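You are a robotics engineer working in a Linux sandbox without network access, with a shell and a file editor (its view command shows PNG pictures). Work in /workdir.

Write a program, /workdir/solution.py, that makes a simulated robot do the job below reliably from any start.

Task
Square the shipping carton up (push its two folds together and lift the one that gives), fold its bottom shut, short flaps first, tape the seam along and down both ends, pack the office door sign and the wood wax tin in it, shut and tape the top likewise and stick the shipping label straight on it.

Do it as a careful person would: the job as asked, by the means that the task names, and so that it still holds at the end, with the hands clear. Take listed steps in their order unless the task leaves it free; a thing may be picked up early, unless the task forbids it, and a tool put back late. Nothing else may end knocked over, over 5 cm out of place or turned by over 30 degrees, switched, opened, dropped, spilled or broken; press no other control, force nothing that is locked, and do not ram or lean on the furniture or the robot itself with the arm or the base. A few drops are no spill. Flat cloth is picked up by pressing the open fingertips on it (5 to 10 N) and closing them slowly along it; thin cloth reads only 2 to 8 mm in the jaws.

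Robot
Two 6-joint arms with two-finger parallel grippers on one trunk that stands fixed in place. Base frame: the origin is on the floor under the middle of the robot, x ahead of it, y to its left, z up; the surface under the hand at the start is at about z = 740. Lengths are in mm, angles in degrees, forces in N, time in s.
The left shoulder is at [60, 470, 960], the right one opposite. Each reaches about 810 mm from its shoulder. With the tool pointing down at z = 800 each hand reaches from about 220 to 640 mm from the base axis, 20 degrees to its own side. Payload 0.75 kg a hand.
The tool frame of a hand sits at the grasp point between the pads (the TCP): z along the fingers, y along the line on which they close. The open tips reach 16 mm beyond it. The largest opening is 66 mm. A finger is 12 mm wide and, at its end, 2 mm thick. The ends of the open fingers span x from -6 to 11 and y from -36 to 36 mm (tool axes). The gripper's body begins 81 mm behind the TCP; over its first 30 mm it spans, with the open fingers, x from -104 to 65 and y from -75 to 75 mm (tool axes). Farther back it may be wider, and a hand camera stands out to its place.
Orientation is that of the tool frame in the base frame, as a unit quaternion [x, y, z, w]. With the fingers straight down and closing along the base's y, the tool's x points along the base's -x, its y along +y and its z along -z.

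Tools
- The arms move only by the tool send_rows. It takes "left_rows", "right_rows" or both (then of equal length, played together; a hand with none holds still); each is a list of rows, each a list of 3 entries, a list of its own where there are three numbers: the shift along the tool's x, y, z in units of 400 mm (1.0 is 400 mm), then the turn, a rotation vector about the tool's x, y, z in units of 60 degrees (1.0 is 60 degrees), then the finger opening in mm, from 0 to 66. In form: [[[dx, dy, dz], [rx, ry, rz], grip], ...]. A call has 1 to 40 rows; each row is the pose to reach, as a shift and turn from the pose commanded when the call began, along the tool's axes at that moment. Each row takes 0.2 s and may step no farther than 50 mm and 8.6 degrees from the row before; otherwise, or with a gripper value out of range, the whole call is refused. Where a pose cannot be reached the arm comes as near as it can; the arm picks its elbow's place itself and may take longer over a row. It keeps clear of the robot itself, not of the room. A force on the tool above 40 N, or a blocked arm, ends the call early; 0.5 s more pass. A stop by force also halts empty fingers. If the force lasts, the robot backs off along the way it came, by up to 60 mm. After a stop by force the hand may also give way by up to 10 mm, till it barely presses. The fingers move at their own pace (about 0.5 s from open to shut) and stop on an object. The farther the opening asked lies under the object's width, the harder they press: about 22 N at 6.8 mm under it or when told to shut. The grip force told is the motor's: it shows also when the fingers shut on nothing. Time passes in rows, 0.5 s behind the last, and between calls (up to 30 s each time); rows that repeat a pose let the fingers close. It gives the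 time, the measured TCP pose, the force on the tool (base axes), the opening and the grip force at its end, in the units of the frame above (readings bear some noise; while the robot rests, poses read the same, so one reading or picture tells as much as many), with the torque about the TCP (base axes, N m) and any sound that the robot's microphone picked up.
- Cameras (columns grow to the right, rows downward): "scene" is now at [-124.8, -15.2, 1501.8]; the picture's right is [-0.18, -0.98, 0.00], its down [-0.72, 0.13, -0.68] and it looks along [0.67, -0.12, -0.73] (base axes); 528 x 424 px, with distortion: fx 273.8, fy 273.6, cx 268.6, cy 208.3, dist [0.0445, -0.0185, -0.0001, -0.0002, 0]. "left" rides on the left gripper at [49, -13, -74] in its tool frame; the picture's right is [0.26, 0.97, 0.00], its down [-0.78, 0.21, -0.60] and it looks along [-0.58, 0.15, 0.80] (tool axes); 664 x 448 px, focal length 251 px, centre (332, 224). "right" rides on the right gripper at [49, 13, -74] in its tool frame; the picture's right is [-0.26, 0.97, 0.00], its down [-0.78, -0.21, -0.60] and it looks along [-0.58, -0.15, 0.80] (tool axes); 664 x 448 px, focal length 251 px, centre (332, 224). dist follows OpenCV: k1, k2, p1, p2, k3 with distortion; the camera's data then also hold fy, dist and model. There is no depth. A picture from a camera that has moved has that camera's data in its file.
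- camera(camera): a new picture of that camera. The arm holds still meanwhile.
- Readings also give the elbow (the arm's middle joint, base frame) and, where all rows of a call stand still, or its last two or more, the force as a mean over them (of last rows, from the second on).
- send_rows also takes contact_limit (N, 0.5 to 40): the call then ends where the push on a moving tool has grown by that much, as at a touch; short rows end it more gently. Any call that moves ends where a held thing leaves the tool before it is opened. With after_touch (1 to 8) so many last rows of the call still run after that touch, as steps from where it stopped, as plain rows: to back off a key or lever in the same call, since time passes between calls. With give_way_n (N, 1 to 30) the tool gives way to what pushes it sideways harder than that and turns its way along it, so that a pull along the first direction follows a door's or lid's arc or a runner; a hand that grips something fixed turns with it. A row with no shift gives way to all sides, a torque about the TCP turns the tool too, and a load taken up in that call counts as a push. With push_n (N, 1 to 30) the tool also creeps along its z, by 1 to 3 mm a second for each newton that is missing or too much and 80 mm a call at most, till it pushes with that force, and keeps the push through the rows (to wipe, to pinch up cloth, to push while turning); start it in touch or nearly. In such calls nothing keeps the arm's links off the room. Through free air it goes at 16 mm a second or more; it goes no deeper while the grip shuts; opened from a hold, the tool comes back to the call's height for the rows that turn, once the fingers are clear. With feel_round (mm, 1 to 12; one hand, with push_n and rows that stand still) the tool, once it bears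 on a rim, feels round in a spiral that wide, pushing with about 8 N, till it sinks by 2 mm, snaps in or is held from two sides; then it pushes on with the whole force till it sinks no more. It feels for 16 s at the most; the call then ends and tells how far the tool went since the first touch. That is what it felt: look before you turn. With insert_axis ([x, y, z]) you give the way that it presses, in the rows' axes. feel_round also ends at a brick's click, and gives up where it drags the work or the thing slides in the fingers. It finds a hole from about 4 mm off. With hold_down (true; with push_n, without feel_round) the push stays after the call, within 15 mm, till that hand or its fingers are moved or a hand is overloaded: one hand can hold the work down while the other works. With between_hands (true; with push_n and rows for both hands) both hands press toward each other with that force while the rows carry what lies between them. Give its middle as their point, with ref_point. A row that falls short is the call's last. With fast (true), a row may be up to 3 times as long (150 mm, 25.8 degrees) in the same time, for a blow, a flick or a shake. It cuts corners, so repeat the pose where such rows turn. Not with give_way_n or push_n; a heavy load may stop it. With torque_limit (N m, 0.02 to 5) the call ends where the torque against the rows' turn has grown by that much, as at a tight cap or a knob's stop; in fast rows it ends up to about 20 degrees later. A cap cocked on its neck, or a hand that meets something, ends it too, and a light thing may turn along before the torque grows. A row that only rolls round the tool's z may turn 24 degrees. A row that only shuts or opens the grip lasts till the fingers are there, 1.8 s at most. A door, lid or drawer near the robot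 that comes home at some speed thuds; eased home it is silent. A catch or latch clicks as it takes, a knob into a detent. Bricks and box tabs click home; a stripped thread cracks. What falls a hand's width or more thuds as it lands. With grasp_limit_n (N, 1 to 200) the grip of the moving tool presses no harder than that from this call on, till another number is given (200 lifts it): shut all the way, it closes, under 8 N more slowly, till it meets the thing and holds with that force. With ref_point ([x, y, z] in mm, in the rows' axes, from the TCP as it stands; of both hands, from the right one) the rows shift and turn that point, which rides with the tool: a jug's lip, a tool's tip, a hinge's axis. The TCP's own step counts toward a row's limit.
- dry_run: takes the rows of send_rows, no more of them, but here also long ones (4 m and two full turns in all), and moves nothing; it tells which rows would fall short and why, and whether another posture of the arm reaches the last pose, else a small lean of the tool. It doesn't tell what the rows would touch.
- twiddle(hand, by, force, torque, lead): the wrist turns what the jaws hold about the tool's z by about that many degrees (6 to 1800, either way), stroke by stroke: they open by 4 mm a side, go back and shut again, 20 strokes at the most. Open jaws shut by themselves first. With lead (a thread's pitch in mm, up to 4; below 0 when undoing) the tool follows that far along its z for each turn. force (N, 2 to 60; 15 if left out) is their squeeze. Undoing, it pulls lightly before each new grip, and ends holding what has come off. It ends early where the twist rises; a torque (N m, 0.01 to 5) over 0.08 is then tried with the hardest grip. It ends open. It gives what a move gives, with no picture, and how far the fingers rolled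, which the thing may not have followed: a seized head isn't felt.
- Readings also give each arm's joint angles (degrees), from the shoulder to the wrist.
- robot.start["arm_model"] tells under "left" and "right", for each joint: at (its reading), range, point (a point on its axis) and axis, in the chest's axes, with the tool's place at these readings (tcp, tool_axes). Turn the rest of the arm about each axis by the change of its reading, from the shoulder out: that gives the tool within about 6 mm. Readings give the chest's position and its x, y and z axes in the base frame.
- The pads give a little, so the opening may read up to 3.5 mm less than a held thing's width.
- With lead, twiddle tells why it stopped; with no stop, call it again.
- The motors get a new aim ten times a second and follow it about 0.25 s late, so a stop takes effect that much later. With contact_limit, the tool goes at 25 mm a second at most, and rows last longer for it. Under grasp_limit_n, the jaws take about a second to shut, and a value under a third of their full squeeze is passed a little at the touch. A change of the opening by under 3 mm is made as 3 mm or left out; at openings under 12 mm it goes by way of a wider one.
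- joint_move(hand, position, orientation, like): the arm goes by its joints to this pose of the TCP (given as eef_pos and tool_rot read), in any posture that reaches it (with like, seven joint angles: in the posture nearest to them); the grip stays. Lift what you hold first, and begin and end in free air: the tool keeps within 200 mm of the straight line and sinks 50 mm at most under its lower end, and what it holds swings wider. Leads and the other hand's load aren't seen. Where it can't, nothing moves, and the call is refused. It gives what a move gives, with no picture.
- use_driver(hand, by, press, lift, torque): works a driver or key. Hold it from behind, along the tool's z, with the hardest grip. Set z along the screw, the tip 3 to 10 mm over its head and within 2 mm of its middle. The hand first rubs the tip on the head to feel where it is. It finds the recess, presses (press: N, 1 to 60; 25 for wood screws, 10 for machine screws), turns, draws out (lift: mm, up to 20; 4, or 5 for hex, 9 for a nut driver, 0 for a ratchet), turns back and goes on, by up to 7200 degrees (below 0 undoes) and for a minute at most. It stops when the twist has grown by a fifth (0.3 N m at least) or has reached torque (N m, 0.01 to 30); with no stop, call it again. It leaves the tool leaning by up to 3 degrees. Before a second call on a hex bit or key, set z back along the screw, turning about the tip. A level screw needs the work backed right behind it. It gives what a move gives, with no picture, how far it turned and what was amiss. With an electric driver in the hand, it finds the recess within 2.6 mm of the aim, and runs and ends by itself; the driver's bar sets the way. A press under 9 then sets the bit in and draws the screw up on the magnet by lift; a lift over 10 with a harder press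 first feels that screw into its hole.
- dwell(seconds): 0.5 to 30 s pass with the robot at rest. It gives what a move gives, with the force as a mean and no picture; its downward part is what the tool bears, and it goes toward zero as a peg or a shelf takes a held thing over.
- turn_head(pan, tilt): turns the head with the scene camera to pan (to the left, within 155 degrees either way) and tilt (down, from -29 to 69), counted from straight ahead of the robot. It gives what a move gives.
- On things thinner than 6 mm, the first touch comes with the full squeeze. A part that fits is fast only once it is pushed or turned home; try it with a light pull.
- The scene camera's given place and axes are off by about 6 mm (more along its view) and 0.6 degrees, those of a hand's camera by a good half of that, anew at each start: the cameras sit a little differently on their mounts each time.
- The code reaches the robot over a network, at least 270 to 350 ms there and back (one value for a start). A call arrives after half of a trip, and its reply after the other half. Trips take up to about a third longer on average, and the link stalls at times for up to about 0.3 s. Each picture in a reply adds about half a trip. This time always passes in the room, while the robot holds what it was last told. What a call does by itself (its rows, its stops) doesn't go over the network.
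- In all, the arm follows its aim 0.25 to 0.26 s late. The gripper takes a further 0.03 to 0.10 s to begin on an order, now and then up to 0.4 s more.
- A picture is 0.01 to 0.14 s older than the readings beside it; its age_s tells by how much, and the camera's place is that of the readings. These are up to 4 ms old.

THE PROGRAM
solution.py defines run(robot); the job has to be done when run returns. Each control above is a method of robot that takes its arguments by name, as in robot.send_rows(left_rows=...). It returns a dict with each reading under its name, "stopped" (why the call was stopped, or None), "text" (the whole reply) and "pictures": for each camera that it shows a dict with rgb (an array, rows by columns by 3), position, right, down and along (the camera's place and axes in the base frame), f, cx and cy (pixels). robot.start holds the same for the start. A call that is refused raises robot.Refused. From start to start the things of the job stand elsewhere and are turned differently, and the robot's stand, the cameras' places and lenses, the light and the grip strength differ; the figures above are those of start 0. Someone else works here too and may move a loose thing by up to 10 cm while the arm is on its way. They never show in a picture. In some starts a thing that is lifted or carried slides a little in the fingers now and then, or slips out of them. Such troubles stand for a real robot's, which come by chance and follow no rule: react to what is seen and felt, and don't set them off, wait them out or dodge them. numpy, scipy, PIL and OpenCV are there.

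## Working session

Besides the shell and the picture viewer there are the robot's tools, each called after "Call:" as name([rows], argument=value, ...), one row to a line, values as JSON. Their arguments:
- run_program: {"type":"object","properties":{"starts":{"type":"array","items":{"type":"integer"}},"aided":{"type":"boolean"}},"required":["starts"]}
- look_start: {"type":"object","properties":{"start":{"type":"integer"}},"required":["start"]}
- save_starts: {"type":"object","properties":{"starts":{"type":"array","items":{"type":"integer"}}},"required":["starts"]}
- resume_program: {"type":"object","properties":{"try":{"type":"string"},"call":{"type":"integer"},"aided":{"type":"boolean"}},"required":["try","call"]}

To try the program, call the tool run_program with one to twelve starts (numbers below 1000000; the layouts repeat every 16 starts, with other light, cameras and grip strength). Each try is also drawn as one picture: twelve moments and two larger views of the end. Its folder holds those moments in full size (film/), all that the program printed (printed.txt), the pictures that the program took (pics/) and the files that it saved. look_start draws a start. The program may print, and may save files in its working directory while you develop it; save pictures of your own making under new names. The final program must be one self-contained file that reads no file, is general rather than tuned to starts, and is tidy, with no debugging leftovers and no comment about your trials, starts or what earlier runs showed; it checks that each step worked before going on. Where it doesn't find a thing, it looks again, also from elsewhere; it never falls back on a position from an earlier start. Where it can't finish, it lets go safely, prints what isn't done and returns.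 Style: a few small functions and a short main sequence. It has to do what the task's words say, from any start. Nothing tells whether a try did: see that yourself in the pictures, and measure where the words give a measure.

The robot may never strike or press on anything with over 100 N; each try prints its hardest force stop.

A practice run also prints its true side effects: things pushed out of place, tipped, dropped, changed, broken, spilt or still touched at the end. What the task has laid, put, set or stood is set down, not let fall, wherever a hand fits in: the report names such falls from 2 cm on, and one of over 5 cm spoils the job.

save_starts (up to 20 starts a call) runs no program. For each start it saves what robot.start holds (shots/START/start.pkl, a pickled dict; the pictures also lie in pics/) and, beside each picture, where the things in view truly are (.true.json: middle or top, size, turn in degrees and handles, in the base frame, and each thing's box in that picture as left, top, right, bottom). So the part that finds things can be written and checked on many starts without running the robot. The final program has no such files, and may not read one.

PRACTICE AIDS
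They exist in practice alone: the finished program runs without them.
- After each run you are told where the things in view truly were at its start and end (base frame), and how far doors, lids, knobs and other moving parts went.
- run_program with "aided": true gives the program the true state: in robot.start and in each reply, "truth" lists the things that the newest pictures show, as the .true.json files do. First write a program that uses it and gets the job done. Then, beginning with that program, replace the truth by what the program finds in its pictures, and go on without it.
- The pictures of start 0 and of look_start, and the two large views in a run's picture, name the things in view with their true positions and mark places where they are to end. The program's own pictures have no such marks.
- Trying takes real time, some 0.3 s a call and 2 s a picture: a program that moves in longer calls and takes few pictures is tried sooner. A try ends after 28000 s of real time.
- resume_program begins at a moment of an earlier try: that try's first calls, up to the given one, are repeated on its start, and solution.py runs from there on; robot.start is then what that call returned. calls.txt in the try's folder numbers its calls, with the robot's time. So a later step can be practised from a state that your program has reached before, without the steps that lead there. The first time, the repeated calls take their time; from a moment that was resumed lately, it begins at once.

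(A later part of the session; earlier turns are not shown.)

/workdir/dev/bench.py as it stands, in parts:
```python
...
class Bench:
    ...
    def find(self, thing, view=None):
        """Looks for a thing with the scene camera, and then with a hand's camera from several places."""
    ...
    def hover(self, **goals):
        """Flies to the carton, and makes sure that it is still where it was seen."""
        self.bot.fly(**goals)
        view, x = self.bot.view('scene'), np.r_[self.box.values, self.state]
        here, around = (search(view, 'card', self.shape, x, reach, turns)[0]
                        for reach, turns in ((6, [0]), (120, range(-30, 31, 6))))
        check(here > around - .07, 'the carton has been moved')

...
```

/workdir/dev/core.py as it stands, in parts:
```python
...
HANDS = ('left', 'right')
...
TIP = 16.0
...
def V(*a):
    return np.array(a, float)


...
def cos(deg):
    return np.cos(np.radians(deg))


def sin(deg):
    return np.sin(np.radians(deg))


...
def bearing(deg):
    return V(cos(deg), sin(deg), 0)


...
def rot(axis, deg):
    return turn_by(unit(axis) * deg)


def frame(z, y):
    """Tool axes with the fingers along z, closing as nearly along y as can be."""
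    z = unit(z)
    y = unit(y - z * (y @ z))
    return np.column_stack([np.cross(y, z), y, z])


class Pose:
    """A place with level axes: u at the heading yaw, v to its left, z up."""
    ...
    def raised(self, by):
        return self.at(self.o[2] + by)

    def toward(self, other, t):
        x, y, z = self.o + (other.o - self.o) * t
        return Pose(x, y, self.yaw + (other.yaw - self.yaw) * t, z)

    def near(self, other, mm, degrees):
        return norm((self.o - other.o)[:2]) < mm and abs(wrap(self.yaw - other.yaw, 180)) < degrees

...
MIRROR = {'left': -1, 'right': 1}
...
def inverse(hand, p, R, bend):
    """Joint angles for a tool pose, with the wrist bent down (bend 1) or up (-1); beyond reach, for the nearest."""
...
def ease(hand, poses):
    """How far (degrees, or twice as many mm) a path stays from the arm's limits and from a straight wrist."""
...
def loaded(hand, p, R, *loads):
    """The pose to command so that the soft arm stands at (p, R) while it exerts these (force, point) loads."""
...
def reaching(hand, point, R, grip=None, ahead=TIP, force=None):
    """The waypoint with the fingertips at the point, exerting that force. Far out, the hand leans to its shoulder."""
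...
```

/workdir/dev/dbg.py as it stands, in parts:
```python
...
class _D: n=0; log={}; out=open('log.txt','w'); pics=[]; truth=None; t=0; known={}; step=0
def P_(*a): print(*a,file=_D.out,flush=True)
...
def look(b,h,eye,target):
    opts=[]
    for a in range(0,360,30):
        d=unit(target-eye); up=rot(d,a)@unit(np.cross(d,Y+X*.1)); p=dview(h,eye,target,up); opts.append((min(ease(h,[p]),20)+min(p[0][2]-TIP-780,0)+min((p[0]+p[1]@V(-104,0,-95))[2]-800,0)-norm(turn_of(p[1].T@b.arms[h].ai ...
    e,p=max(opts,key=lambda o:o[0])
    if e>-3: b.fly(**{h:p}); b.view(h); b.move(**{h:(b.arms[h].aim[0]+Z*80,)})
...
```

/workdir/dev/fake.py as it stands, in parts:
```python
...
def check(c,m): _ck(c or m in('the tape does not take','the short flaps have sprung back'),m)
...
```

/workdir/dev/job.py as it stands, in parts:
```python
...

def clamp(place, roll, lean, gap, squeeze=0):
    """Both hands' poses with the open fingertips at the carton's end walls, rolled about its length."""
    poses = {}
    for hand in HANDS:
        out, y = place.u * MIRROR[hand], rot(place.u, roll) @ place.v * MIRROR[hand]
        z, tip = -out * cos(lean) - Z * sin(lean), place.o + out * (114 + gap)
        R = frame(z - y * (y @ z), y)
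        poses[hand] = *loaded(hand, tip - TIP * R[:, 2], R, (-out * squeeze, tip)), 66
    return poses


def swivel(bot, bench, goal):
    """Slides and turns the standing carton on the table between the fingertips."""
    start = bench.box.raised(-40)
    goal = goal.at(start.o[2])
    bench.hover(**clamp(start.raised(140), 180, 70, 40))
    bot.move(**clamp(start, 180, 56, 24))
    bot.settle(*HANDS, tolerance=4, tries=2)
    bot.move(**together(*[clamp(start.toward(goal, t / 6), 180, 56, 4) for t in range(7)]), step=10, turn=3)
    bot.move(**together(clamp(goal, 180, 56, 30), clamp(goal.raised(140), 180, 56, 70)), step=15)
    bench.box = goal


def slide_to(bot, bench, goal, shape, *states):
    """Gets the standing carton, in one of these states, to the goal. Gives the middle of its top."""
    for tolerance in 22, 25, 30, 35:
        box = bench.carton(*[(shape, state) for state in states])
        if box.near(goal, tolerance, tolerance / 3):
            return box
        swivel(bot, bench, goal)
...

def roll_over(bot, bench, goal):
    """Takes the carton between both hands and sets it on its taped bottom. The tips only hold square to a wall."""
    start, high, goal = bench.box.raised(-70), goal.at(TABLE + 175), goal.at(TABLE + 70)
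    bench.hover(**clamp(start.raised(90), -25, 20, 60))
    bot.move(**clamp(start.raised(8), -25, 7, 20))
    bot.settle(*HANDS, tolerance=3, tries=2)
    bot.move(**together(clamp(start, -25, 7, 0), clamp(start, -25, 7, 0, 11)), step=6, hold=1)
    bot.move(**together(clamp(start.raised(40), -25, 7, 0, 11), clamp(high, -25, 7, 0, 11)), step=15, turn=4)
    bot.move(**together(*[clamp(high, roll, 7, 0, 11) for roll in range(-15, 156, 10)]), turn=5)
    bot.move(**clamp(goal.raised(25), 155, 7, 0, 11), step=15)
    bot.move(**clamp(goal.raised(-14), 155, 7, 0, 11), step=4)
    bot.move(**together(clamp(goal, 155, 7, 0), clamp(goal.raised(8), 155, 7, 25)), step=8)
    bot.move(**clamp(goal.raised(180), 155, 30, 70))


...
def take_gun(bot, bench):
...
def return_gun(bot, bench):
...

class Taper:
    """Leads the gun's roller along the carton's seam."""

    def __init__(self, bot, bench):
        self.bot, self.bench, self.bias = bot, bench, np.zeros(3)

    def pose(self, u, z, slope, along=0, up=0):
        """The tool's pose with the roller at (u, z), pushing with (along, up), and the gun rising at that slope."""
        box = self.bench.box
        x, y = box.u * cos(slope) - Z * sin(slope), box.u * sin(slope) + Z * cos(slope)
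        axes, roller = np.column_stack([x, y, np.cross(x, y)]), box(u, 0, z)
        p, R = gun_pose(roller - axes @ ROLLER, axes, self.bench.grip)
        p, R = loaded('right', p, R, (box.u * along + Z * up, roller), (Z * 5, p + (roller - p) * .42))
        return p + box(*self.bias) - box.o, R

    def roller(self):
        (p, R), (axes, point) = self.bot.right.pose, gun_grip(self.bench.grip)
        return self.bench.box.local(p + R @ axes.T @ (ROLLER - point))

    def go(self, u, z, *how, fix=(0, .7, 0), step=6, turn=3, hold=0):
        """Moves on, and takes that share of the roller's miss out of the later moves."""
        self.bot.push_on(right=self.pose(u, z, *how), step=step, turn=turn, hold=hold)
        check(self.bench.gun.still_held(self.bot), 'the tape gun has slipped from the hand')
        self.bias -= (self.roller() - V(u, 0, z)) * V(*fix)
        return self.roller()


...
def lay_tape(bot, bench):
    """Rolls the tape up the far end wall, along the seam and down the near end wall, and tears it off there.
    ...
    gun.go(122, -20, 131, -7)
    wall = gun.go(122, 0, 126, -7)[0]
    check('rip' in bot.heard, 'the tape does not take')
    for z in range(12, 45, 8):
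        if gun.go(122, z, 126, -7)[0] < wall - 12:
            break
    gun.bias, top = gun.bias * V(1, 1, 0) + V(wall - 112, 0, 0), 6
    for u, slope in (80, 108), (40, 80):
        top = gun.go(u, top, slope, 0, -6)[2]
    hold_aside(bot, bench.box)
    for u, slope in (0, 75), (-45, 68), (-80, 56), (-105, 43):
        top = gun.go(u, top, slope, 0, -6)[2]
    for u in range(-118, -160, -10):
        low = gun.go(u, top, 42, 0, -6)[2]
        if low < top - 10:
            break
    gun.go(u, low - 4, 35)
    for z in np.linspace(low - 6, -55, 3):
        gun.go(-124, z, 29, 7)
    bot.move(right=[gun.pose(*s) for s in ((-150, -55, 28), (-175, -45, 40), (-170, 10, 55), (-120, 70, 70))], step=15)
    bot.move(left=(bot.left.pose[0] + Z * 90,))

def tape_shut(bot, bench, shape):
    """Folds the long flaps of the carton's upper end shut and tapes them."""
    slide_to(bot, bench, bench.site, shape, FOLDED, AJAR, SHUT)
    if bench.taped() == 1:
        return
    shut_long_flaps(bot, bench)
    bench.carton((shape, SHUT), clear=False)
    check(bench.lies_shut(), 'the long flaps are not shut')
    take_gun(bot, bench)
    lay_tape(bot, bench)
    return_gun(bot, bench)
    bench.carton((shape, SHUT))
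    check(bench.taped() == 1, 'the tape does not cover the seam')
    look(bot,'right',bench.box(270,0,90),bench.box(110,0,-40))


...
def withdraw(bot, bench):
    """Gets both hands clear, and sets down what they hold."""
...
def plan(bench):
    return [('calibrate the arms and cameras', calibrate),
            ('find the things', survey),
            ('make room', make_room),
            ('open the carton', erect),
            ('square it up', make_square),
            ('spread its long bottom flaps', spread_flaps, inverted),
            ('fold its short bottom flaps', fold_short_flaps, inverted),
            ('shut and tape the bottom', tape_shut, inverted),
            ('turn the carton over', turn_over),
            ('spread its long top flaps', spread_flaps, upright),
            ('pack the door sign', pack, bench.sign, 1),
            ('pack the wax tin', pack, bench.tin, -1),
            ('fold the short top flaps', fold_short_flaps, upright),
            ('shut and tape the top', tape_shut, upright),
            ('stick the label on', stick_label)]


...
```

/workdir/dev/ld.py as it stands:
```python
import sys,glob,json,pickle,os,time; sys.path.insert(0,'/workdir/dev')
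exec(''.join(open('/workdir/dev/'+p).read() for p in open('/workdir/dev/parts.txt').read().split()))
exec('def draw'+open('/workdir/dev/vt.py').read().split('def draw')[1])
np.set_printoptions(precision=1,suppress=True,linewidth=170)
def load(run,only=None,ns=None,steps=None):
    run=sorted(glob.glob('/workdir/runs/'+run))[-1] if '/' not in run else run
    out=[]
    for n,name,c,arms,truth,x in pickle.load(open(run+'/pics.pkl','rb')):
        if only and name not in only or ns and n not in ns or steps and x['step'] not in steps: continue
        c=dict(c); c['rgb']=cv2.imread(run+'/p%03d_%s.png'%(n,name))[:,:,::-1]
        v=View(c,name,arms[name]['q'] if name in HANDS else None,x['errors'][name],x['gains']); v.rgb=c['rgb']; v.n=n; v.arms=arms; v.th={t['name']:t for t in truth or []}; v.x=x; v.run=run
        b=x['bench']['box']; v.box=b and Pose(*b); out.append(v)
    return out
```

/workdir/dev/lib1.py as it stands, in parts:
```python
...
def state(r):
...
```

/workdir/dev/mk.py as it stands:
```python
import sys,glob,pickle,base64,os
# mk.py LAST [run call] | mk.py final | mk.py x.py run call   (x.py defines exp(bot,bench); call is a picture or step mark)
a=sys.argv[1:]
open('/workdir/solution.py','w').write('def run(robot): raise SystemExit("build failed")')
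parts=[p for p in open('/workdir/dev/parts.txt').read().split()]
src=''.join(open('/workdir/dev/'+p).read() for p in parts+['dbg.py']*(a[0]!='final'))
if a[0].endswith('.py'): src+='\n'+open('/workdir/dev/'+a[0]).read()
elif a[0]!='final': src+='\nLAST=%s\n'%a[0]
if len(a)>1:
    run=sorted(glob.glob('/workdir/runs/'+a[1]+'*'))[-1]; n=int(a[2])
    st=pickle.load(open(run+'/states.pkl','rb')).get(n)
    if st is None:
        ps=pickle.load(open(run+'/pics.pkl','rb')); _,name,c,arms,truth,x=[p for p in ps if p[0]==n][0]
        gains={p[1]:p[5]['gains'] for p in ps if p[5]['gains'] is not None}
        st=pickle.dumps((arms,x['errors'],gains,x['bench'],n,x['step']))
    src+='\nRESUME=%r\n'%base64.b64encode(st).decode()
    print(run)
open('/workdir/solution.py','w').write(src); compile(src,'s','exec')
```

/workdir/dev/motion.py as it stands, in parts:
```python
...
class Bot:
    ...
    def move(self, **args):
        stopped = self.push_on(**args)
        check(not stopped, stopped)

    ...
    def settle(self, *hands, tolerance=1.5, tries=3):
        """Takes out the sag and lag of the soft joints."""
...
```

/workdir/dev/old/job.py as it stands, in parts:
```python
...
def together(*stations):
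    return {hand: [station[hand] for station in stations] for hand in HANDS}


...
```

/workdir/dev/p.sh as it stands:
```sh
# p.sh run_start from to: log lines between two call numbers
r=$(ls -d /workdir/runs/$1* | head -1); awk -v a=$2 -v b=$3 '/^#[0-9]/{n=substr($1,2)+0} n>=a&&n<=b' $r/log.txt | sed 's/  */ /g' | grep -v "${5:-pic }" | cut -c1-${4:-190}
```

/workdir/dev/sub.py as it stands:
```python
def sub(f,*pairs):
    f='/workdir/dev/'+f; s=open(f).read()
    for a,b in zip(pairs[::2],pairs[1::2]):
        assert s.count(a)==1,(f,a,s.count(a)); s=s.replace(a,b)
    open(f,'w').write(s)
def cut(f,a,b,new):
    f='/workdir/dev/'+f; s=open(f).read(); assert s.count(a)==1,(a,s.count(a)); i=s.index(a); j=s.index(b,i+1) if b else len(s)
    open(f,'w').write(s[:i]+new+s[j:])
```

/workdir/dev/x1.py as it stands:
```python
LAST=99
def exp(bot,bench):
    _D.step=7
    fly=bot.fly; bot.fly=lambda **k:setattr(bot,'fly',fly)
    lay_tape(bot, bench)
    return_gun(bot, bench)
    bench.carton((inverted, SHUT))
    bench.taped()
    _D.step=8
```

```bash
cd /workdir/dev; cat > a.py <<'E'
from ld import *
def cor(hand,place,gap,lean,flip,diag):
    m=MIRROR[hand]; out=bearing(place.yaw+45*diag)*m
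    R=frame(-out*cos(lean)-Z*sin(lean),np.cross(out,Z)*flip)
    return reaching(hand,place(114*m,79*m*diag)+out*(gap-28),R,66)
for z in (838,):
  for lean in (66,72,78):
    for diag in (-1,):
      for hand in HANDS:
        for flip in (1,-1):
            r=[]
            for site,goal in ((Pose(340,-90,-35,z),Pose(320,-51,-90,z)),(Pose(400,-90,-35,z),Pose(395,0,-90,z)),(Pose(300,-170,-35,z),Pose(340,-90,-35,z)),(Pose(440,-40,-35,z),Pose(340,-90,-35,z)),(Pose(330,-150,-90,z),Pose(320,-51,-90,z)),(Pose(480,0,-90,z),Pose(390,0,-90,z))):
                path=[cor(hand,site.raised(140),30,lean,flip,diag)]+[cor(hand,site.toward(goal,t/6),0,lean,flip,diag) for t in range(7)]+[cor(hand,goal.raised(140),30,lean,flip,diag)]
                r.append(ease(hand,path))
            print(z,lean,diag,hand,flip,V(*r), inverse(hand,*path[1][:2],1))
E
python3 a.py; cat fk.sh; sed -n 1,76p fake.py
```

```text
838 66 -1 left 1 [15.4  8.  26.  26.   7.7  7.2] [  29.9   56.5   41.3   24.4   76.9 -107.1]
838 66 -1 left -1 [15.4  8.   6.9 18.9  7.7  7.2] [29.9 56.5 41.3 24.4 76.9 72.9]
838 66 -1 right 1 [11.3 17.5 37.8 31.4  8.2 18.8] [46.4 25.9 98.3 -1.1 31.9  2.2]
838 66 -1 right -1 [-50.  -50.   37.8  31.4  -4.1  -6.2] [  46.4   25.9   98.3   -1.1   31.9 -177.8]
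838 72 -1 left 1 [14.4  8.6 30.9 34.6  7.4  7. ] [  31.8   55.7   41.6   18.4   76.2 -104.8]
838 72 -1 left -1 [14.4  8.6  5.1 15.6  7.4  7. ] [31.8 55.7 41.6 18.4 76.2 75.2]
838 72 -1 right 1 [20.4 26.8 37.3 28.3 16.8 27.7] [46.3 28.4 92.  -0.6 41.6  1.7]
838 72 -1 right -1 [-50.  -50.   37.3  28.3  -4.7  -6.4] [  46.3   28.4   92.    -0.6   41.6 -178.3]
838 78 -1 left 1 [13.4  7.6 26.5 34.5  7.5  7.1] [  33.9   55.1   41.6   12.4   75.8 -102.3]
838 78 -1 left -1 [13.2  7.6  3.9 13.2  7.5  7.1] [33.9 55.1 41.6 12.4 75.8 77.7]
838 78 -1 right 1 [29.  35.9 38.  23.9 25.  36.7] [46.3 31.6 85.2 -0.3 51.3  1.5]
838 78 -1 right -1 [-50.  -50.   38.   23.9  -5.2  -6.6] [  46.3   31.6   85.2   -0.3   51.3 -178.5]
cd /workdir/dev; (python3 fake.py 0 1 2 3 4 5 6 7 > /tmp/f1 2>&1 & python3 fake.py 8 9 10 11 12 13 14 15 > /tmp/f2 2>&1; wait); cat /tmp/f1 /tmp/f2 | sed "s/'//g; s/  */ /g; s/: //g" | paste -sd' ' | sed 's/ \([0-9]* edge\)/\n\1/g' | cut -c1-330
# offline check of reach, joint margins and row limits over the 16 layouts, with perfect perception
import sys,glob,json,traceback,collections
exec(''.join(open('/workdir/dev/'+p).read() for p in open('/workdir/dev/parts.txt').read().split()))
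np.set_printoptions(precision=1,suppress=True,linewidth=170)
DB=json.load(open('/workdir/dev/layouts.json'))
def truths(d):
    th={}
    for f in glob.glob(d+'/pics/000*.true.json'):
        for x in json.load(open(f))['things']: th[x['name']]=x
    return th
def where(): return next((f.name for f in traceback.extract_stack()[::-1] if f.name not in('where','reply','send_rows','joint_move','call','play','push_on','move','fly','hover','rest','grip','settle','go','take','let_go','resync','close_in','<lambda>')),'')
def why(h,p,R):
    q=inverse(h,p,R,1); o=[(spare_reach(h,p,R)/2,'reach'),(q[4]-8,'straight')]+[(q[k]-LOW[k],'q%d-'%k) for k in range(6)]+[(HIGH[k]-q[k],'q%d+'%k) for k in range(6)]
    v,n=min(o); return v,n+'@%d'%p[2]
class Fake:
    class Refused(Exception): pass
    def __init__(s):
        s.pose={h:REST[h] for h in HANDS}; s.w=dict(left=66,right=66); s.worst=collections.defaultdict(lambda:(99,'')); s.t=0; s.start=s.reply()
    def reply(s,stopped=None):
        r=dict(stopped=stopped,text=''); s.t+=.85
        for h in HANDS:
            p,R=s.pose[h]; r.update({h+'_eef_pos':p,h+'_tool_rot':Rotation.from_matrix(R).as_quat(),h+'_joint angles':np.insert(inverse(h,p,R,1),2,0),h+'_force':[0,0,0],h+'_width':max(s.w[h],3)})
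        return r
    def send_rows(s,**a):
        s.t+=.2*len(a.get('left_rows') or a['right_rows'])
        for h in HANDS:
            if h+'_rows' in a:
                p,R=s.pose[h]; last=np.zeros(3),np.zeros(3); P=[(p,R)]
                for d,r,g in a[h+'_rows']:
                    d,r=V(*d)*400,V(*r)*60
                    if norm(d-last[0])>50 or max(norm(r-last[1]),norm(turn_of(turn_by(last[1]).T@turn_by(r))))>8.6: print('   ROW',where(),h,norm(d-last[0]),norm(r-last[1]))
                    last=d,r; P.append((p+R@d,R@turn_by(r))); s.w[h]=g
                    if 'contact_limit' in a and (P[-1][0]+TIP*P[-1][1][:,2])[2]<744: P[-1]=(P[-1][0]+Z*(744-(P[-1][0]+TIP*P[-1][1][:,2])[2]),P[-1][1]); s.pose[h]=P[-1]; return s.reply('touch')
                s.pose[h]=P[-1]; k=where()+':'+h[0]; s.worst[k]=min(s.worst[k],min(why(h,*p) for p in P[1:]),(ease(h,P[1:])+.01,'flip'))
        return s.reply()
    def joint_move(s,hand,position,orientation,like): s.pose[hand]=V(*position),Rotation.from_quat(orientation).as_matrix(); return s.reply()
    def dry_run(s,**a): return dict(text='')
    def dwell(s,seconds): s.t+=seconds; return s.reply()
Bot.view=lambda s,n:None
def take(s,bot): bot.grip(**{s.hand:0}); s.held=True
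Thing.take=take; Thing.still_held=lambda s,b:s.held
Bench.find=lambda s,t,v=None:(v is None and t is not s.gun and s.bot.rest(),t.place)[1]
Bench.close_in=lambda s,t,hover:(s.bot.fly(**{t.hand:hover(t.place)}),t.place)[1]
Bench.hover=lambda s,**g:s.bot.fly(**g)
Bench.carton=lambda s,*a,clear=True,**k:(clear and s.bot.rest(),s.box)[1]
Bench.free_spot=lambda s,t:Pose(400 if t is s.sign else 300,340 if t is s.tin else 290,0)
P_=lambda *a:None; sight_grip=lambda *a:None; look=lambda *a:None
def after(name,f):
    g=globals()[name]
    def h(bot,bench,*a): b=bench.box; g(bot,bench,*a); bench.box=b; f(bench,*a)
    globals()[name]=h
def setb(b,shape,state,p=None): b.shape,b.state,b.box=shape,V(*state),(p or b.box).at(TOPS[shape])
after("drag",lambda b,g:setb(b,lying,[2],g))
after('square_up',lambda b:setb(b,lying,[65]))
after('stand_up',lambda b:setb(b,inverted,(65,0,0,0,0),b.site))
after('carry',lambda b,g,*a:setb(b,b.shape,OPEN,g))
after('lay_tape',lambda b:setb(b,b.shape,SHUT))
after('swivel',lambda b,g:setb(b,b.shape,b.state,g))
after('roll_over',lambda b,g:setb(b,upright,OPEN,g))
Bench.taped=lambda s:float(s.state[1]==90); Bench.lies_shut=lambda s:True
_ck=check
def check(c,m): _ck(c or m in('the tape does not take','the short flaps have sprung back'),m)
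_sl=slide_to
def slide_to(bot,b,goal,shape,*st): b.box=b.box.at(TOPS[shape]); return _sl(bot,b,goal,shape,*st)
_to=turn_over
def turn_over(bot,b): _to(bot,b); b.box=b.box.at(TOPS[upright])
tot=collections.defaultdict(list)
for s in [int(x) for x in sys.argv[1:]] or range(16):
    f=Fake(); bot=Bot(f); b=Bench(bot); b.edge,L=DB[s]; b.site=Pose(max(340,b.edge+75),-90,-35)
    for t,x in zip(b.things,L): t.place=Pose(*x)
    setb(b,lying,[2],Pose(*L[4]))
    print(s,'edge',b.edge)
    for name,step,*args in plan(b)[2:]:
        try: step(bot,b,*args)
        except Trouble as t: print('   TROUBLE',name,t)
    print('   %.0fs'%f.t,' '.join('%s=%d(%s)'%(k,round(v[0]),v[1]) for k,v in f.worst.items() if v[0]<4))
```

```bash
cd /workdir/dev; cat > a.py <<'E'
from sub import *
cut('job.py','def clamp(place, roll','def slide_to','''def swivel(bot, bench, goal):
    """Slides and turns the standing carton on the table, with the open fingers astride two opposite corners."""
    def at(place, gap):
        out = bearing(place.yaw - 45)
        return {h: reaching(h, place(114 * m, -79 * m) + out * m * (gap - 28),
                            frame(-out * m * cos(72) - Z * sin(72), np.cross(out, Z) * m), 66) for h, m in MIRROR.items()}

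    start = bench.box.raised(-72 if bench.shape is inverted and bench.state[1] > 75 else -12)
    goal = goal.at(start.o[2])
    bench.hover(**at(start.raised(140), 45))
    bot.move(**at(start.raised(5), 30))
    bot.settle(*HANDS, tolerance=4, tries=2)
    bot.move(**together(*[at(start.toward(goal, t / 6), -1) for t in range(7)]), step=8, turn=3)
    bot.move(**together(at(goal, 35), at(goal.raised(140), 55)), step=15)
    bench.box = goal


''')
sub('job.py','def roll_over(bot, bench, goal):','''def clamp(place, roll, lean, gap, squeeze=0):
    """Both hands' poses with the open fingertips at the carton's end walls, rolled about its length."""
    poses = {}
    for hand in HANDS:
        out, y = place.u * MIRROR[hand], rot(place.u, roll) @ place.v * MIRROR[hand]
        z, tip = -out * cos(lean) - Z * sin(lean), place.o + out * (114 + gap)
        R = frame(z - y * (y @ z), y)
        poses[hand] = *loaded(hand, tip - TIP * R[:, 2], R, (-out * squeeze, tip)), 66
    return poses


def roll_over(bot, bench, goal):''',
'top = gun.go(u, top, slope, 0, -6)[2]\n    hold','top = gun.go(u, top, slope, 0, -5)[2]\n    hold',
'top = gun.go(u, top, slope, 0, -6)[2]\n    for','top = gun.go(u, top, slope, 0, -5)[2]\n    for',
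'low = gun.go(u, top, 42, 0, -6)[2]','low = gun.go(u, top, 42, 0, -5)[2]')
E
python3 a.py; sh fk.sh; cd ..; python3 dev/mk.py x1.py 068_start0 285
```

```text
0 edge 236.0  963s set_down:l=3(straight@757)
1 edge 244.0  959s set_down:l=3(straight@757)
2 edge 226.0  973s set_down:l=3(straight@757)
3 edge 274.0  974s pick_up:l=4(q1+@761) set_down:l=3(straight@758)
4 edge 236.0  961s set_down:l=3(straight@757)
5 edge 272.0  973s set_down:l=3(straight@757)
6 edge 320.0  971s pick_up:l=4(q1+@760) set_down:l=3(straight@757)
7 edge 234.0  964s set_down:l=3(straight@757)
8 edge 288.0  961s set_down:l=3(straight@757) take_gun:r=-5(straight@807) lay_tape:r=3(q5-@1044) return_gun:r=-4(straight@859) tape_shut:r=4(straight@914)
9 edge 226.0  960s set_down:l=3(straight@757) take_gun:r=2(straight@822)
10 edge 298.0  969s set_down:l=3(straight@758)
11 edge 230.0  935s 
12 edge 232.0  955s set_down:l=3(straight@758)
13 edge 328.0  974s set_down:l=3(straight@757) take_gun:r=3(straight@763) lay_tape:r=2(reach@1002)
14 edge 222.0  962s set_down:l=3(straight@758)
15 edge 224.0  956s set_down:l=3(straight@757)
/workdir/runs/068_start0
```

Call:
resume_program(try="068_start0", call=285, aided=true)

```text
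start 0: the program ran to its end; ended at 791 s after 36 calls; force stops 0; side effects: none; picture: runs/073_start0/film.png
truly, at the start (base frame, mm): office door sign middle [359.0, 60.0, 752.0], turned -93.0 degrees; shipping carton inside top [462.0, -139.0, 818.0], turned -120.0 degrees; wood wax tin middle [353.0, 209.0, 753.0], turned -148.0 degrees; shipping label middle [562.0, 62.0, 815.0], turned -76.0 degrees; shipping carton back bottom flap middle [349.0, -246.0, 751.0], turned to 0.0 degrees (shut 90.0, open 0.0); shipping carton back wall middle [425.0, -291.0, 751.0], turned to 178.0 degrees (shut 90.0, open 0.0); shipping carton front bottom flap middle [424.0, -117.0, 742.0], turned to 0.0 degrees (shut 90.0, open 0.0); shipping carton left bottom flap middle [445.0, -88.0, 748.0], turned to 0.0 degrees (shut 90.0, open 0.0); shipping carton back top flap middle [502.0, -336.0, 751.0], turned to 0.0 degrees (shut 90.0, open 0.0); shipping carton left wall middle [519.0, -131.0, 748.0], turned to 2.0 degrees (shut 90.0, open 0.0); label feeder middle [587.0, 68.0, 777.0], turned -76.0 degrees; shipping carton front top flap middle [578.0, -206.0, 742.0], turned to 0.0 degrees (shut 90.0, open 0.0); shipping carton left top flap middle [592.0, -174.0, 748.0], turned to 0.0 degrees (shut 90.0, open 0.0); red tape gun middle [443.0, -514.0, 769.0], turned 5.0 degrees; leaflet middle [779.0, -286.0, 873.0], turned -99.0 degrees
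truly, at the end (base frame, mm): office door sign middle [441.0, 336.0, 752.0], turned 1.0 degrees; shipping carton inside top [325.0, -76.0, 911.0], turned 145.0 degrees; wood wax tin middle [292.0, 336.0, 753.0], turned -101.0 degrees; shipping label middle [562.0, 62.0, 815.0], turned -76.0 degrees; shipping carton front bottom flap middle [348.0, -44.0, 917.0], turned to 90.4 degrees (shut 90.0, open 0.0); shipping carton right bottom flap middle [267.0, -34.0, 912.0], turned to 91.7 degrees (shut 90.0, open 0.0); shipping carton back bottom flap middle [306.0, -109.0, 917.0], turned to 90.3 degrees (shut 90.0, open 0.0); red tape gun middle [456.0, -558.0, 769.0], turned 9.0 degrees; shipping carton right wall middle [235.0, -13.0, 866.0], turned to 91.2 degrees (shut 90.0, open 0.0); shipping carton back wall middle [284.0, -141.0, 866.0], turned to 88.8 degrees (shut 90.0, open 0.0); shipping carton right top flap middle [235.0, -12.0, 782.0], turned to -0.0 degrees (shut 90.0, open 0.0); shipping carton left top flap middle [419.0, -141.0, 782.0], turned to -0.5 degrees (shut 90.0, open 0.0); shipping carton back top flap middle [284.0, -140.0, 778.0], turned to 0.7 degrees (shut 90.0, open 0.0); label feeder middle [587.0, 68.0, 777.0], turned -76.0 degrees; clipboard middle [795.0, -690.0, 749.0], turned -2.0 degrees
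truly, parts that move: shipping carton back bottom flap turns from 90 (shut) to 0 (open) degrees: 0 at the start, 0 to 90.4 on the way, 90.3 at the end; shipping carton back wall turns from 90 (shut) to 0 (open) degrees: 178 at the start, 88.8 to 178 on the way, 88.8 at the end; shipping carton front bottom flap turns from 90 (shut) to 0 (open) degrees: 0 at the start, 0 to 90.4 on the way, 90.4 at the end; shipping carton left bottom flap turns from 90 (shut) to 0 (open) degrees: 0 at the start, 0 to 90.9 on the way, 90.8 at the end; shipping carton back top flap turns from 90 (shut) to 0 (open) degrees: 0 at the start, -1.7 to 2.2 on the way, 0.7 at the end; shipping carton left wall turns from 90 (shut) to 0 (open) degrees: 2 at the start, 2 to 2 on the way, 2 at the end; shipping carton front top flap turns from 90 (shut) to 0 (open) degrees: 0 at the start, 0 to 0 on the way, 0 at the end; shipping carton left top flap turns from 90 (shut) to 0 (open) degrees: 0 at the start, -0.6 to 0 on the way, -0.5 at the end
 exp(bot,bench); globals().setdefault('LAST',0)
                           ~~~^^^^^^^^^^^
  File "solution.py", line 1711, in exp
    return_gun(bot, bench)
    ~~~~~~~~~~^^^^^^^^^^^^
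  File "solution.py", line 1336, in return_gun
    bot.move(right=at(90), step=20)
    ~~~~~~~~^^^^^^^^^^^^^^^^^^^^^^^
  File "solution.py", line 359, in move
    check(not stopped, stopped)
    ~~~~~^^^^^^^^^^^^^^^^^^^^^^
  File "solution.py", line 18, in check
    raise Trouble(complaint)
<run_path>.Trouble: stopped in row 9 (right hand): the held thing left the tool; the commanded pose is now the measured one

step 7 791s
```

```bash
cd /workdir; sh dev/p.sh 073_start0 280 380 200; echo; sh dev/p.sh 072_start0 310 330 200
```

```text
 GRIP [ 50.3 -47.3 -6.3 -0.3 -1.1 -1.4] [ 6.6 1.6 -8.8]
#288 698s lay_tape R[577 -258 982] e[-5 1 -20] F[-8 0 -5] w22 Bbf=90 Btf=-2 fbf=90 lbf=91 rbf=92
 roller [155 -38 135] [148 -3 -45] true [148 -1 -50] slope 135 box [1 10 0] F[-6 -4 -5] w22 
#289 701s lay_tape R[561 -243 977] e[13 -23 -31] F[13 -3 -4] w22 Bbf=90 fbf=90 lbf=91 rbf=92
 roller [122 -38 135 -7] [121 2 -44] true [128 6 -57] slope 134 box [1 9 -1] F[12 5 -4] w22 
 ! heard: rip
#290 703s lay_tape R[551 -234 1008] e[11 -17 -33] F[7 -2 -6] w23 Bbf=90 fbf=90 lbf=91 rbf=92
 roller [122 -20 131 -7] [113 2 -22] true [128 3 -44] slope 128 box [-1 8 0] F[7 3 -6] w23 rip
 ! heard: rip
#291 705s lay_tape R[541 -228 1040] e[12 -17 -33] F[7 -2 -5] w23 Bbf=90 fbf=90 lbf=91 rbf=92
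 roller [122 0 126 -7] [112 0 -2] true [129 3 -23] slope 123 box [-1 8 0] F[7 2 -5] w23 rip
 ! heard: rip
#292 707s lay_tape R[541 -228 1051] e[12 -17 -34] F[3 -2 -7] w23 Bbf=90 fbf=90 lbf=91 rbf=92
 roller [122 12 126 -7] [111 0 9] true [129 1 -11] slope 123 box [-1 8 0] F[3 0 -7] w23 rip
#293 708s lay_tape R[540 -228 1059] e[12 -17 -34] F[4 -1 -5] w23 Bbf=90 fbf=90 lbf=91 rbf=92
 roller [122 20 126 -7] [110 0 18] true [128 1 -4] slope 123 box [-1 8 0] F[4 1 -5] w23 
#294 709s lay_tape R[532 -215 1073] e[3 -4 -29] F[-3 -1 -6] w22 Bbf=90 fbf=90 lbf=91 rbf=92
 roller [122 28 126 -7] [95 2 32] true [103 3 19] slope 127 box [-1 8 0] F[-2 -3 -6] w22 
 ! heard: rip, rip
#295 713s lay_tape R[474 -184 1090] e[6 -1 -7] F[5 1 7] w23 Bbf=90 fbf=90 lbf=91 rbf=92
 roller [80 6 108 0 -5] [85 1 2] true [70 1 9] slope 114 box [2 9 -1] F[3 4 7] w23 rip, rip
 ! heard: rip, rip
#296 718s lay_tape R[365 -106 1123] e[4 2 8] F[2 2 10] w23 Bbf=90 fbf=90 lbf=91 rbf=92
 roller [40 2 80 0 -5] [45 7 10] true [33 -1 9] slope 84 box [2 9 -1] F[0 3 10] w23 rip, rip
#297 721s hold_aside L[269 50 991] e[-19 -9 -1] F[1 -5 0] w44 Bbf=90 fbf=90 lbf=91 rbf=92
#298 727s hold_aside L[294 30 985] e[-5 3 -12] F[-2 5 -1] w0 Bbf=90 fbf=90 lbf=91 rbf=92
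#299 733s hold_aside L[322 7 978] e[-4 3 -12] F[-2 3 -2] w0 Bbf=90 fbf=90 lbf=91 rbf=92
#300 739s hold_aside L[351 -19 972] e[-5 2 -11] F[-3 4 -1] w0 Bbf=90 fbf=90 lbf=91 rbf=92
#301 741s hold_aside L[356 -23 970] e[-5 1 -13] F[-4 4 -1] w0 Bbf=90 fbf=90 lbf=91 rbf=92
#302 742s hold_aside L[357 -29 942] e[1 2 -4] F[1 -1 1] w0 Bbf=90 fbf=90 lbf=91 rbf=92
#303 744s hold_aside L[356 -31 942] e[0 0 -4] F[2 -1 1] w0 Bbf=90 fbf=90 lbf=91 rbf=92
#304 746s hold_aside L[355 -32 931] e[4 -10 31] F[1 -1 19] w0 Bbf=90 Btf=2 fbf=90 lbf=91 rbf=92
 ! heard: rip
#305 749s lay_tape R[316 -82 1122] e[4 -3 0] F[0 -1 2] w22 Bbf=90 Btf=2 fbf=90 lbf=91 rbf=92
 roller [0 10 75 0 -5] [9 -7 10] true [12 -10 9] slope 74 box [1 5 -1] F[1 -1 2] w22 rip
 ! heard: rip, rip
#306 752s lay_tape R[266 -39 1116] e[7 -3 -3] F[0 -5 4] w22 Bbf=90 Btf=2 fbf=90 lbf=91 rbf=92
 roller [-45 10 68 0 -5] [-32 -2 8] true [-26 -7 9] slope 65 box [1 7 -1] F[3 -4 4] w22 rip, rip
 ! heard: rip, rip
#307 756s lay_tape R[204 5 1098] e[4 -3 -5] F[1 -4 1] w22 Bbf=90 Btf=1 fbf=90 lbf=91 rbf=92
 roller [-80 8 56 0 -5] [-68 -4 4] true [-59 -8 9] slope 52 box [1 7 -1] F[3 -3 1] w22 rip, rip
 ! heard: rip
#308 759s lay_tape R[155 44 1070] e[5 -2 -8] F[2 -6 0] w22 Bbf=90 Btf=1 fbf=90 lbf=91 rbf=92
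 roller [-105 4 43 0 -5] [-96 0 -3] true [-83 -5 9] slope 37 box [1 7 -1] F[5 -4 0] w22 rip
#309 760s lay_tape R[143 52 1063] e[6 -2 -7] F[2 -6 1] w23 Bbf=90 Btf=1 fbf=90 lbf=91 rbf=92
 roller [-118 -3 42 0 -5] [-107 1 -7] true [-88 -7 11] slope 33 box [1 7 -1] F[5 -3 1] w23 
 ! heard: rip
#310 762s lay_tape R[135 58 1062] e[6 -2 -7] F[2 -6 2] w23 Bbf=90 Btf=1 fbf=90 lbf=91 rbf=92
 roller [-128 -3 42 0 -5] [-117 1 -8] true [-98 -7 11] slope 33 box [1 7 -1] F[5 -4 2] w23 rip
#311 763s lay_tape R[119 65 1054] e[-1 0 -16] F[1 -6 -7] w22 Bbf=90 Btf=1 fbf=90 lbf=91 rbf=92
 roller [-138 -3 42 0 -5] [-137 -5 -18] true [-137 -5 -19] slope 43 box [1 7 -1] F[4 -4 -7] w22 
#312 765s lay_tape R[109 76 1026] e[-1 -2 -18] F[1 -5 -4] w22 Bbf=90 Btf=1 fbf=90 lbf=91 rbf=92
 roller [-138 -22 35] [-131 1 -28] true [-130 0 -28] slope 34 box [1 7 -1] F[3 -4 -4] w22 
 ! heard: rip
#313 767s lay_tape R[115 77 1011] e[-17 3 -16] F[-4 4 -2] w24 Bbf=90 Btf=1 fbf=90 lbf=91 rbf=92
 roller [-124 -24 29 7] [-112 3 -25] true [-124 0 -40] slope 33 box [1 7 -1] F[-6 1 -2] w24 rip
 ! heard: rip
#314 768s lay_tape R[112 75 998] e[-18 3 -13] F[-5 5 -2] w24 Bbf=90 Btf=1 fbf=90 lbf=91 rbf=92
 roller [-124 -40 29 7] [-112 0 -38] true [-124 -3 -52] slope 33 box [1 7 -1] F[-7 1 -2] w24 rip
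#315 770s lay_tape R[112 74 982] e[-18 2 -14] F[-6 4 -1] w24 Bbf=90 Btf=1 fbf=90 lbf=91 rbf=92
 roller [-124 -55 29 7] [-112 0 -54] true [-124 -2 -68] slope 33 box [1 7 -1] F[-7 0 -1] w24 
 ! heard: snap
#316 775s lay_tape R[205 13 1163] e[-1 8 -26] F[0 4 -3] w23 Bbf=90 Btf=1 fbf=90 lbf=91 rbf=92
#317 777s lay_tape L[355 -30 999] e[0 3 -22] F[0 0 -2] w0 Bbf=90 fbf=90 lbf=91 rbf=92
#318 782s return_gun R[289 -241 1112] e[1 0 -11] F[2 3 -2] w22 Bbf=90 fbf=90 lbf=91 rbf=92
#319 786s return_gun R[357 -458 1057] e[-3 1 -7] F[0 0 -3] w22 Bbf=90 fbf=90 lbf=91 rbf=92
#320 788s return_gun R[384 -539 1034] e[-3 2 -9] F[1 1 -2] w22 Bbf=90 fbf=90 lbf=91 rbf=92
 ! heard: thud
#321 791s return_gun R[389 -542 878] e[1 0 0] F[1 0 1] w0 STOP row 9 (right hand): the held thing left the tool; the comma Bbf=90 fbf=90 lbf=91 rbf=92
Traceback (most recent call last):
 File "solution.py", line 1694, in run
 if 'exp' in globals(): exp(bot,bench); globals().setdefault('LAST',0)
 ~~~^^^^^^^^^^^
 File "solution.py", line 1711, in exp
 return_gun(bot, bench)
 ~~~~~~~~~~^^^^^^^^^^^^
 File "solution.py", line 1336, in return_gun
 bot.move(right=at(90), step=20)
 ~~~~~~~~^^^^^^^^^^^^^^^^^^^^^^^
 File "solution.py", line 359, in move
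 check(not stopped, stopped)
 ~~~~~^^^^^^^^^^^^^^^^^^^^^^
 File "solution.py", line 18, in check
 raise Trouble(complaint)
<run_path>.Trouble: stopped in row 9 (right hand): the held thing left the tool; the commanded pose is now the measured one

=== end 7 #321 791s

#310 762s lay_tape R[137 58 1061] e[10 -2 -3] F[2 -6 4] w24 Bbf=90 Btf=2 fbf=90 lbf=91 rbf=92
 roller [-128 -6 42 0 -6] [-115 2 -9] true [-98 -7 9] slope 34 box [1 6 -1] F[5 -3 4] w24 rip
#311 763s lay_tape R[120 64 1059] e[1 0 -6] F[0 -6 0] w23 Bbf=90 Btf=2 fbf=90 lbf=91 rbf=92
 roller [-138 -6 42 0 -6] [-134 -1 -13] true [-119 -8 2] slope 35 box [1 7 -1] F[3 -5 0] w23 
#312 764s lay_tape R[112 70 1045] e[1 -1 -19] F[2 -6 -6] w22 Bbf=90 Btf=2 fbf=90 lbf=91 rbf=92
 roller [-148 -6 42 0 -6] [-147 -6 -28] true [-152 -6 -32] slope 45 box [1 7 -1] F[5 -4 -6] w22 
#313 766s lay_tape R[102 82 1014] e[1 -3 -20] F[1 -7 -4] w22 Bbf=90 Btf=2 fbf=90 lbf=91 rbf=92
 roller [-148 -32 35] [-140 0 -41] true [-145 0 -45] slope 36 box [1 7 -1] F[5 -5 -4] w22 
 ! heard: rip
#314 769s lay_tape R[115 78 1003] e[-17 2 -14] F[-4 4 -2] w24 Bbf=90 Btf=2 fbf=90 lbf=91 rbf=92
 roller [-124 -34 29 7] [-113 3 -34] true [-124 1 -48] slope 33 box [1 7 -1] F[-5 2 -2] w24 rip
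#315 770s lay_tape R[113 76 992] e[-17 2 -14] F[-6 5 -2] w24 Bbf=90 Btf=2 fbf=90 lbf=91 rbf=92
 roller [-124 -45 29 7] [-112 1 -44] true [-122 -1 -57] slope 32 box [1 7 -1] F[-7 0 -2] w24 
#316 771s lay_tape R[112 76 982] e[-18 3 -14] F[-5 3 -2] w24 Bbf=90 Btf=2 fbf=90 lbf=91 rbf=92
 roller [-124 -55 29 7] [-113 1 -54] true [-123 -2 -68] slope 33 box [1 7 -1] F[-6 0 -2] w24 
 ! heard: snap
#317 777s lay_tape R[203 14 1161] e[-2 9 -27] F[-1 4 -3] w23 Bbf=90 Btf=2 fbf=90 lbf=91 rbf=92
#318 779s lay_tape L[356 -32 996] e[1 1 -25] F[0 1 -2] w0 Bbf=90 fbf=90 lbf=91 rbf=92
#319 783s return_gun R[289 -239 1112] e[1 1 -11] F[4 3 -1] w22 Bbf=90 fbf=90 lbf=91 rbf=92
#320 787s return_gun R[358 -458 1058] e[-2 1 -6] F[1 0 -2] w22 Bbf=90 fbf=90 lbf=91 rbf=92
#321 790s return_gun R[385 -538 1034] e[-2 2 -9] F[0 0 -2] w22 Bbf=90 fbf=90 lbf=91 rbf=92
#322 793s return_gun R[384 -539 848] e[-4 2 -5] F[0 2 -2] w22 Bbf=90 fbf=90 lbf=91 rbf=92
 GRIP [ 52.2 -47. -7.7 -3.6 -1.4 -0.3] [-6.7 4.8 -9.6]
#325 796s return_gun R[381 -538 783] e[-7 6 -8] F[-1 1 -2] w22 Bbf=90 fbf=90 rbf=92
#326 797s return_gun R[385 -545 785] e[-3 -1 -7] F[-2 0 -7] w22 Bbf=90 fbf=90 rbf=92
#327 798s return_gun R[388 -545 790] e[0 -1 -1] F[-1 -1 -8] w22 Bbf=90 fbf=90 rbf=92
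#328 802s return_gun R[390 -547 764] e[2 -4 -12] F[-8 0 22] w22 Bbf=90 fbf=90 rbf=92
#329 803s return_gun R[391 -548 764] e[3 -4 -11] F[-10 -1 20] w60 Bbf=90 fbf=90 rbf=92
#330 805s return_gun R[394 -548 889] e[6 -4 -16] F[0 0 -2] w60 Bbf=90 fbf=90 rbf=92
```

```bash
cd /workdir; grep -l "held thing left" runs/*/log.txt | while read f; do echo "$f: $(grep 'held thing left' $f | head -2 | cut -c1-130)"; done; grep -c . runs/073_start0/calls.txt; tail -3 runs/073_start0/calls.txt | cut -c1-300
```

```text
runs/043_start9/log.txt: #191 386s L[309  85 963] e[9 3 2][0 0 1] F[-2  0  0] w0.0 STOP row 10 (left hand): the held thing left the tool; the commanded  Bb
runs/045_start9/log.txt: #210 442s R[ 433 -485  921] e[0 0 0][0 0 0] F[0 0 1] w0.0 STOP row 5 (right hand): the held thing left the tool; the commanded  Bb
runs/053_start9/log.txt: #383 820s R[ 454 -466  825] e[ 3 -2  4][ 0 -1  0] F[1 0 0] w0.0 STOP row 5 (right hand): the held thing left the tool; the command
runs/067_start15/log.txt: #106 219s square_up R[309 -259 983] e[0 0 0] F[-1 0 -3] w23 STOP row 2 (right hand): the held thing left the tool; the comma Bbf=-
#120 248s square_up R[284 -354 811] e[3 2 0] F[0 0 0] w32 STOP row 5 (right hand): the held thing left the tool; the comma C[309 -
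runs/073_start0/log.txt: #321 791s return_gun R[389 -542 878] e[1 0 0] F[1 0 1] w0 STOP row 9 (right hand): the held thing left the tool; the comma Bbf=90 
<run_path>.Trouble: stopped in row 9 (right hand): the held thing left the tool; the commanded pose is now the measured one
321
319 785.9 s send_rows
320 788.5 s send_rows
321 791.2 s send_rows
```

View /workdir/runs/073_start0/film.png

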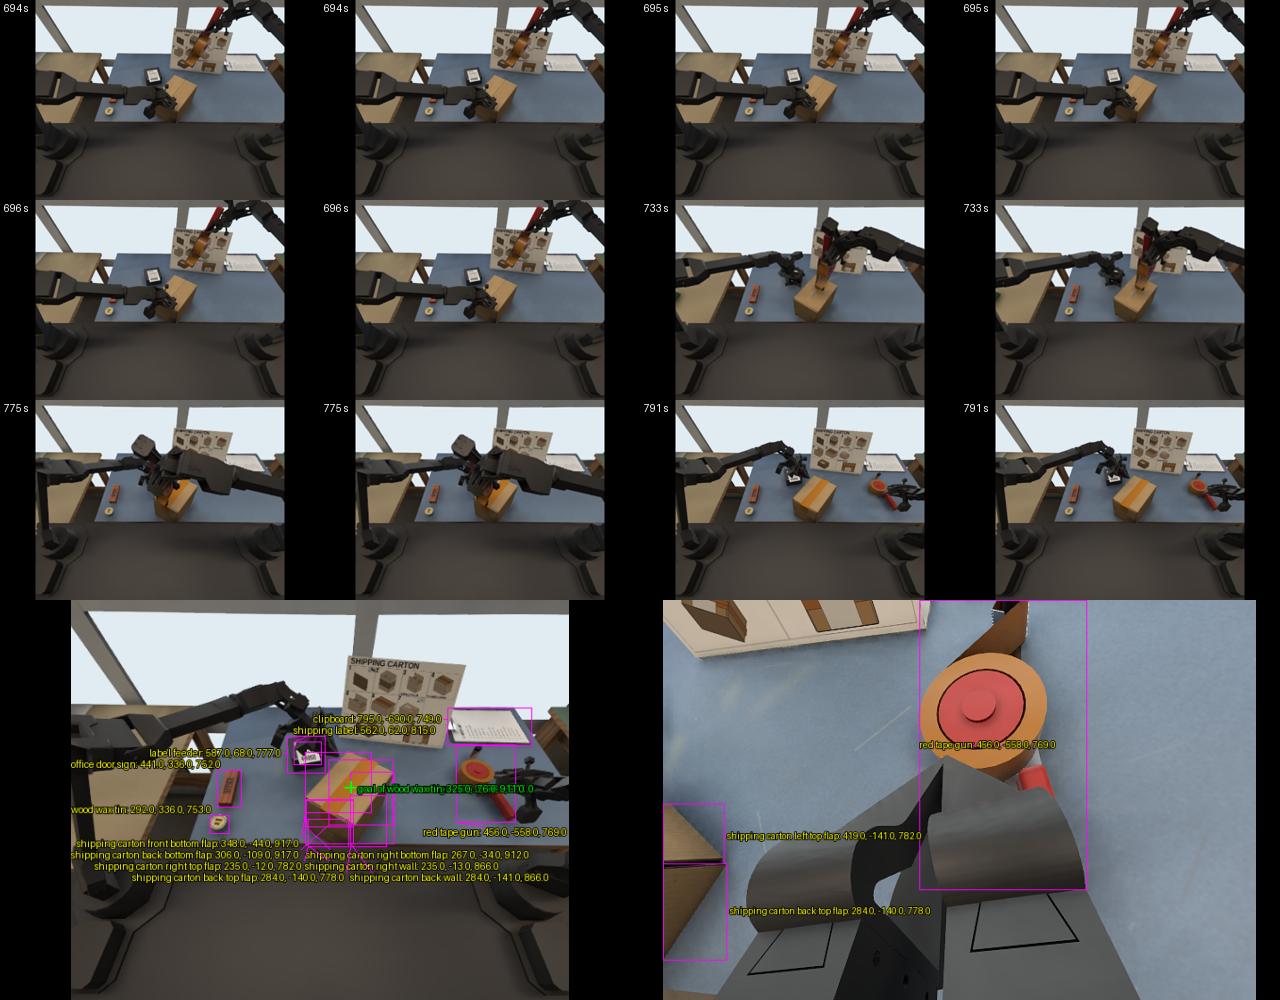

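```bash
cd /workdir/dev; cat > a.py <<'E'
from sub import *
sub('job.py','class Taper:','''def tidy_gun(bot, bench):
    """Puts the gun back in its place, if it has come to lie elsewhere."""
    if not bench.find(bench.gun).near(bench.gun.home, 30, 15):
        take_gun(bot, bench)
        return_gun(bot, bench)
        check(bench.find(bench.gun).near(bench.gun.home, 30, 15), 'the tape gun is out of place')


class Taper:''',
"""            ('turn the carton over', turn_over),
""","""            ('put the tape gun back', tidy_gun),
            ('turn the carton over', turn_over),
""",
"""            ('stick the label on', stick_label)]""","""            ('put the tape gun back again', tidy_gun),
            ('stick the label on', stick_label)]""",
"""    look(bot,'right',bench.box(270,0,90),bench.box(110,0,-40))
""","")
E
python3 a.py; cat > x1.py <<'E'
LAST=99
def exp(bot,bench):
    _D.step=7
    fly=bot.fly; bot.fly=lambda **k:setattr(bot,'fly',fly)
    try:
        lay_tape(bot, bench)
        return_gun(bot, bench)
    except Trouble as t:
        P_('*** TROUBLE',t); withdraw(bot,bench)
E
cd ..; python3 dev/mk.py x1.py 068_start0 285
```

```text
/workdir/runs/068_start0
```

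Call:
resume_program(try="068_start0", call=285, aided=true)

```text
start 0: the program ran to its end; ended at 1219 s after 202 calls; force stops 0; side effects: none; picture: runs/074_start0/film.png
truly, at the start (base frame, mm): office door sign middle [359.0, 60.0, 752.0], turned -93.0 degrees; shipping carton inside top [462.0, -139.0, 818.0], turned -120.0 degrees; wood wax tin middle [353.0, 209.0, 753.0], turned -148.0 degrees; shipping label middle [562.0, 62.0, 815.0], turned -76.0 degrees; shipping carton back bottom flap middle [349.0, -246.0, 751.0], turned to 0.0 degrees (shut 90.0, open 0.0); shipping carton back wall middle [425.0, -291.0, 751.0], turned to 178.0 degrees (shut 90.0, open 0.0); shipping carton front bottom flap middle [424.0, -117.0, 742.0], turned to 0.0 degrees (shut 90.0, open 0.0); shipping carton left bottom flap middle [445.0, -88.0, 748.0], turned to 0.0 degrees (shut 90.0, open 0.0); shipping carton back top flap middle [502.0, -336.0, 751.0], turned to 0.0 degrees (shut 90.0, open 0.0); shipping carton left wall middle [519.0, -131.0, 748.0], turned to 2.0 degrees (shut 90.0, open 0.0); label feeder middle [587.0, 68.0, 777.0], turned -76.0 degrees; shipping carton front top flap middle [578.0, -206.0, 742.0], turned to 0.0 degrees (shut 90.0, open 0.0); shipping carton left top flap middle [592.0, -174.0, 748.0], turned to 0.0 degrees (shut 90.0, open 0.0); red tape gun middle [443.0, -514.0, 769.0], turned 5.0 degrees; leaflet middle [779.0, -286.0, 873.0], turned -99.0 degrees
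truly, at the end (base frame, mm): shipping carton middle [353.0, -191.0, 792.0], turned 154.0 degrees; office door sign middle [411.0, -94.0, 759.0], turned -24.0 degrees; shipping carton inside top [386.0, -122.0, 748.0], turned 154.0 degrees; wood wax tin middle [376.0, -154.0, 757.0], turned -37.0 degrees; shipping label middle [562.0, 62.0, 815.0], turned -76.0 degrees; shipping carton front top flap middle [350.0, -196.0, 881.0], turned to -7.4 degrees (shut 90.0, open 0.0); red tape gun middle [447.0, -515.0, 769.0], turned 7.0 degrees; shipping carton left top flap middle [462.0, -158.0, 864.0], turned to 50.2 degrees (shut 90.0, open 0.0)
truly, parts that move: shipping carton back bottom flap turns from 90 (shut) to 0 (open) degrees: 0 at the start, 0 to 90.4 on the way, 90 at the end; shipping carton back wall turns from 90 (shut) to 0 (open) degrees: 178 at the start, 88.8 to 178 on the way, 88.8 at the end; shipping carton front bottom flap turns from 90 (shut) to 0 (open) degrees: 0 at the start, 0 to 90.4 on the way, 90 at the end; shipping carton left bottom flap turns from 90 (shut) to 0 (open) degrees: 0 at the start, 0 to 91 on the way, 89.7 at the end; shipping carton back top flap turns from 90 (shut) to 0 (open) degrees: 0 at the start, -23 to 1.8 on the way, -6 at the end; shipping carton left wall turns from 90 (shut) to 0 (open) degrees: 2 at the start, 2 to 91.2 on the way, 91.2 at the end; shipping carton front top flap turns from 90 (shut) to 0 (open) degrees: 0 at the start, -20.6 to 1.1 on the way, -7.4 at the end; shipping carton left top flap turns from 90 (shut) to 0 (open) degrees: 0 at the start, -0.6 to 86.3 on the way, 50.2 at the end
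Trouble: the short flaps do not go down
Trouble: the short flaps do not go down
FAILED at fold the short top flaps
step 13 1219s
```

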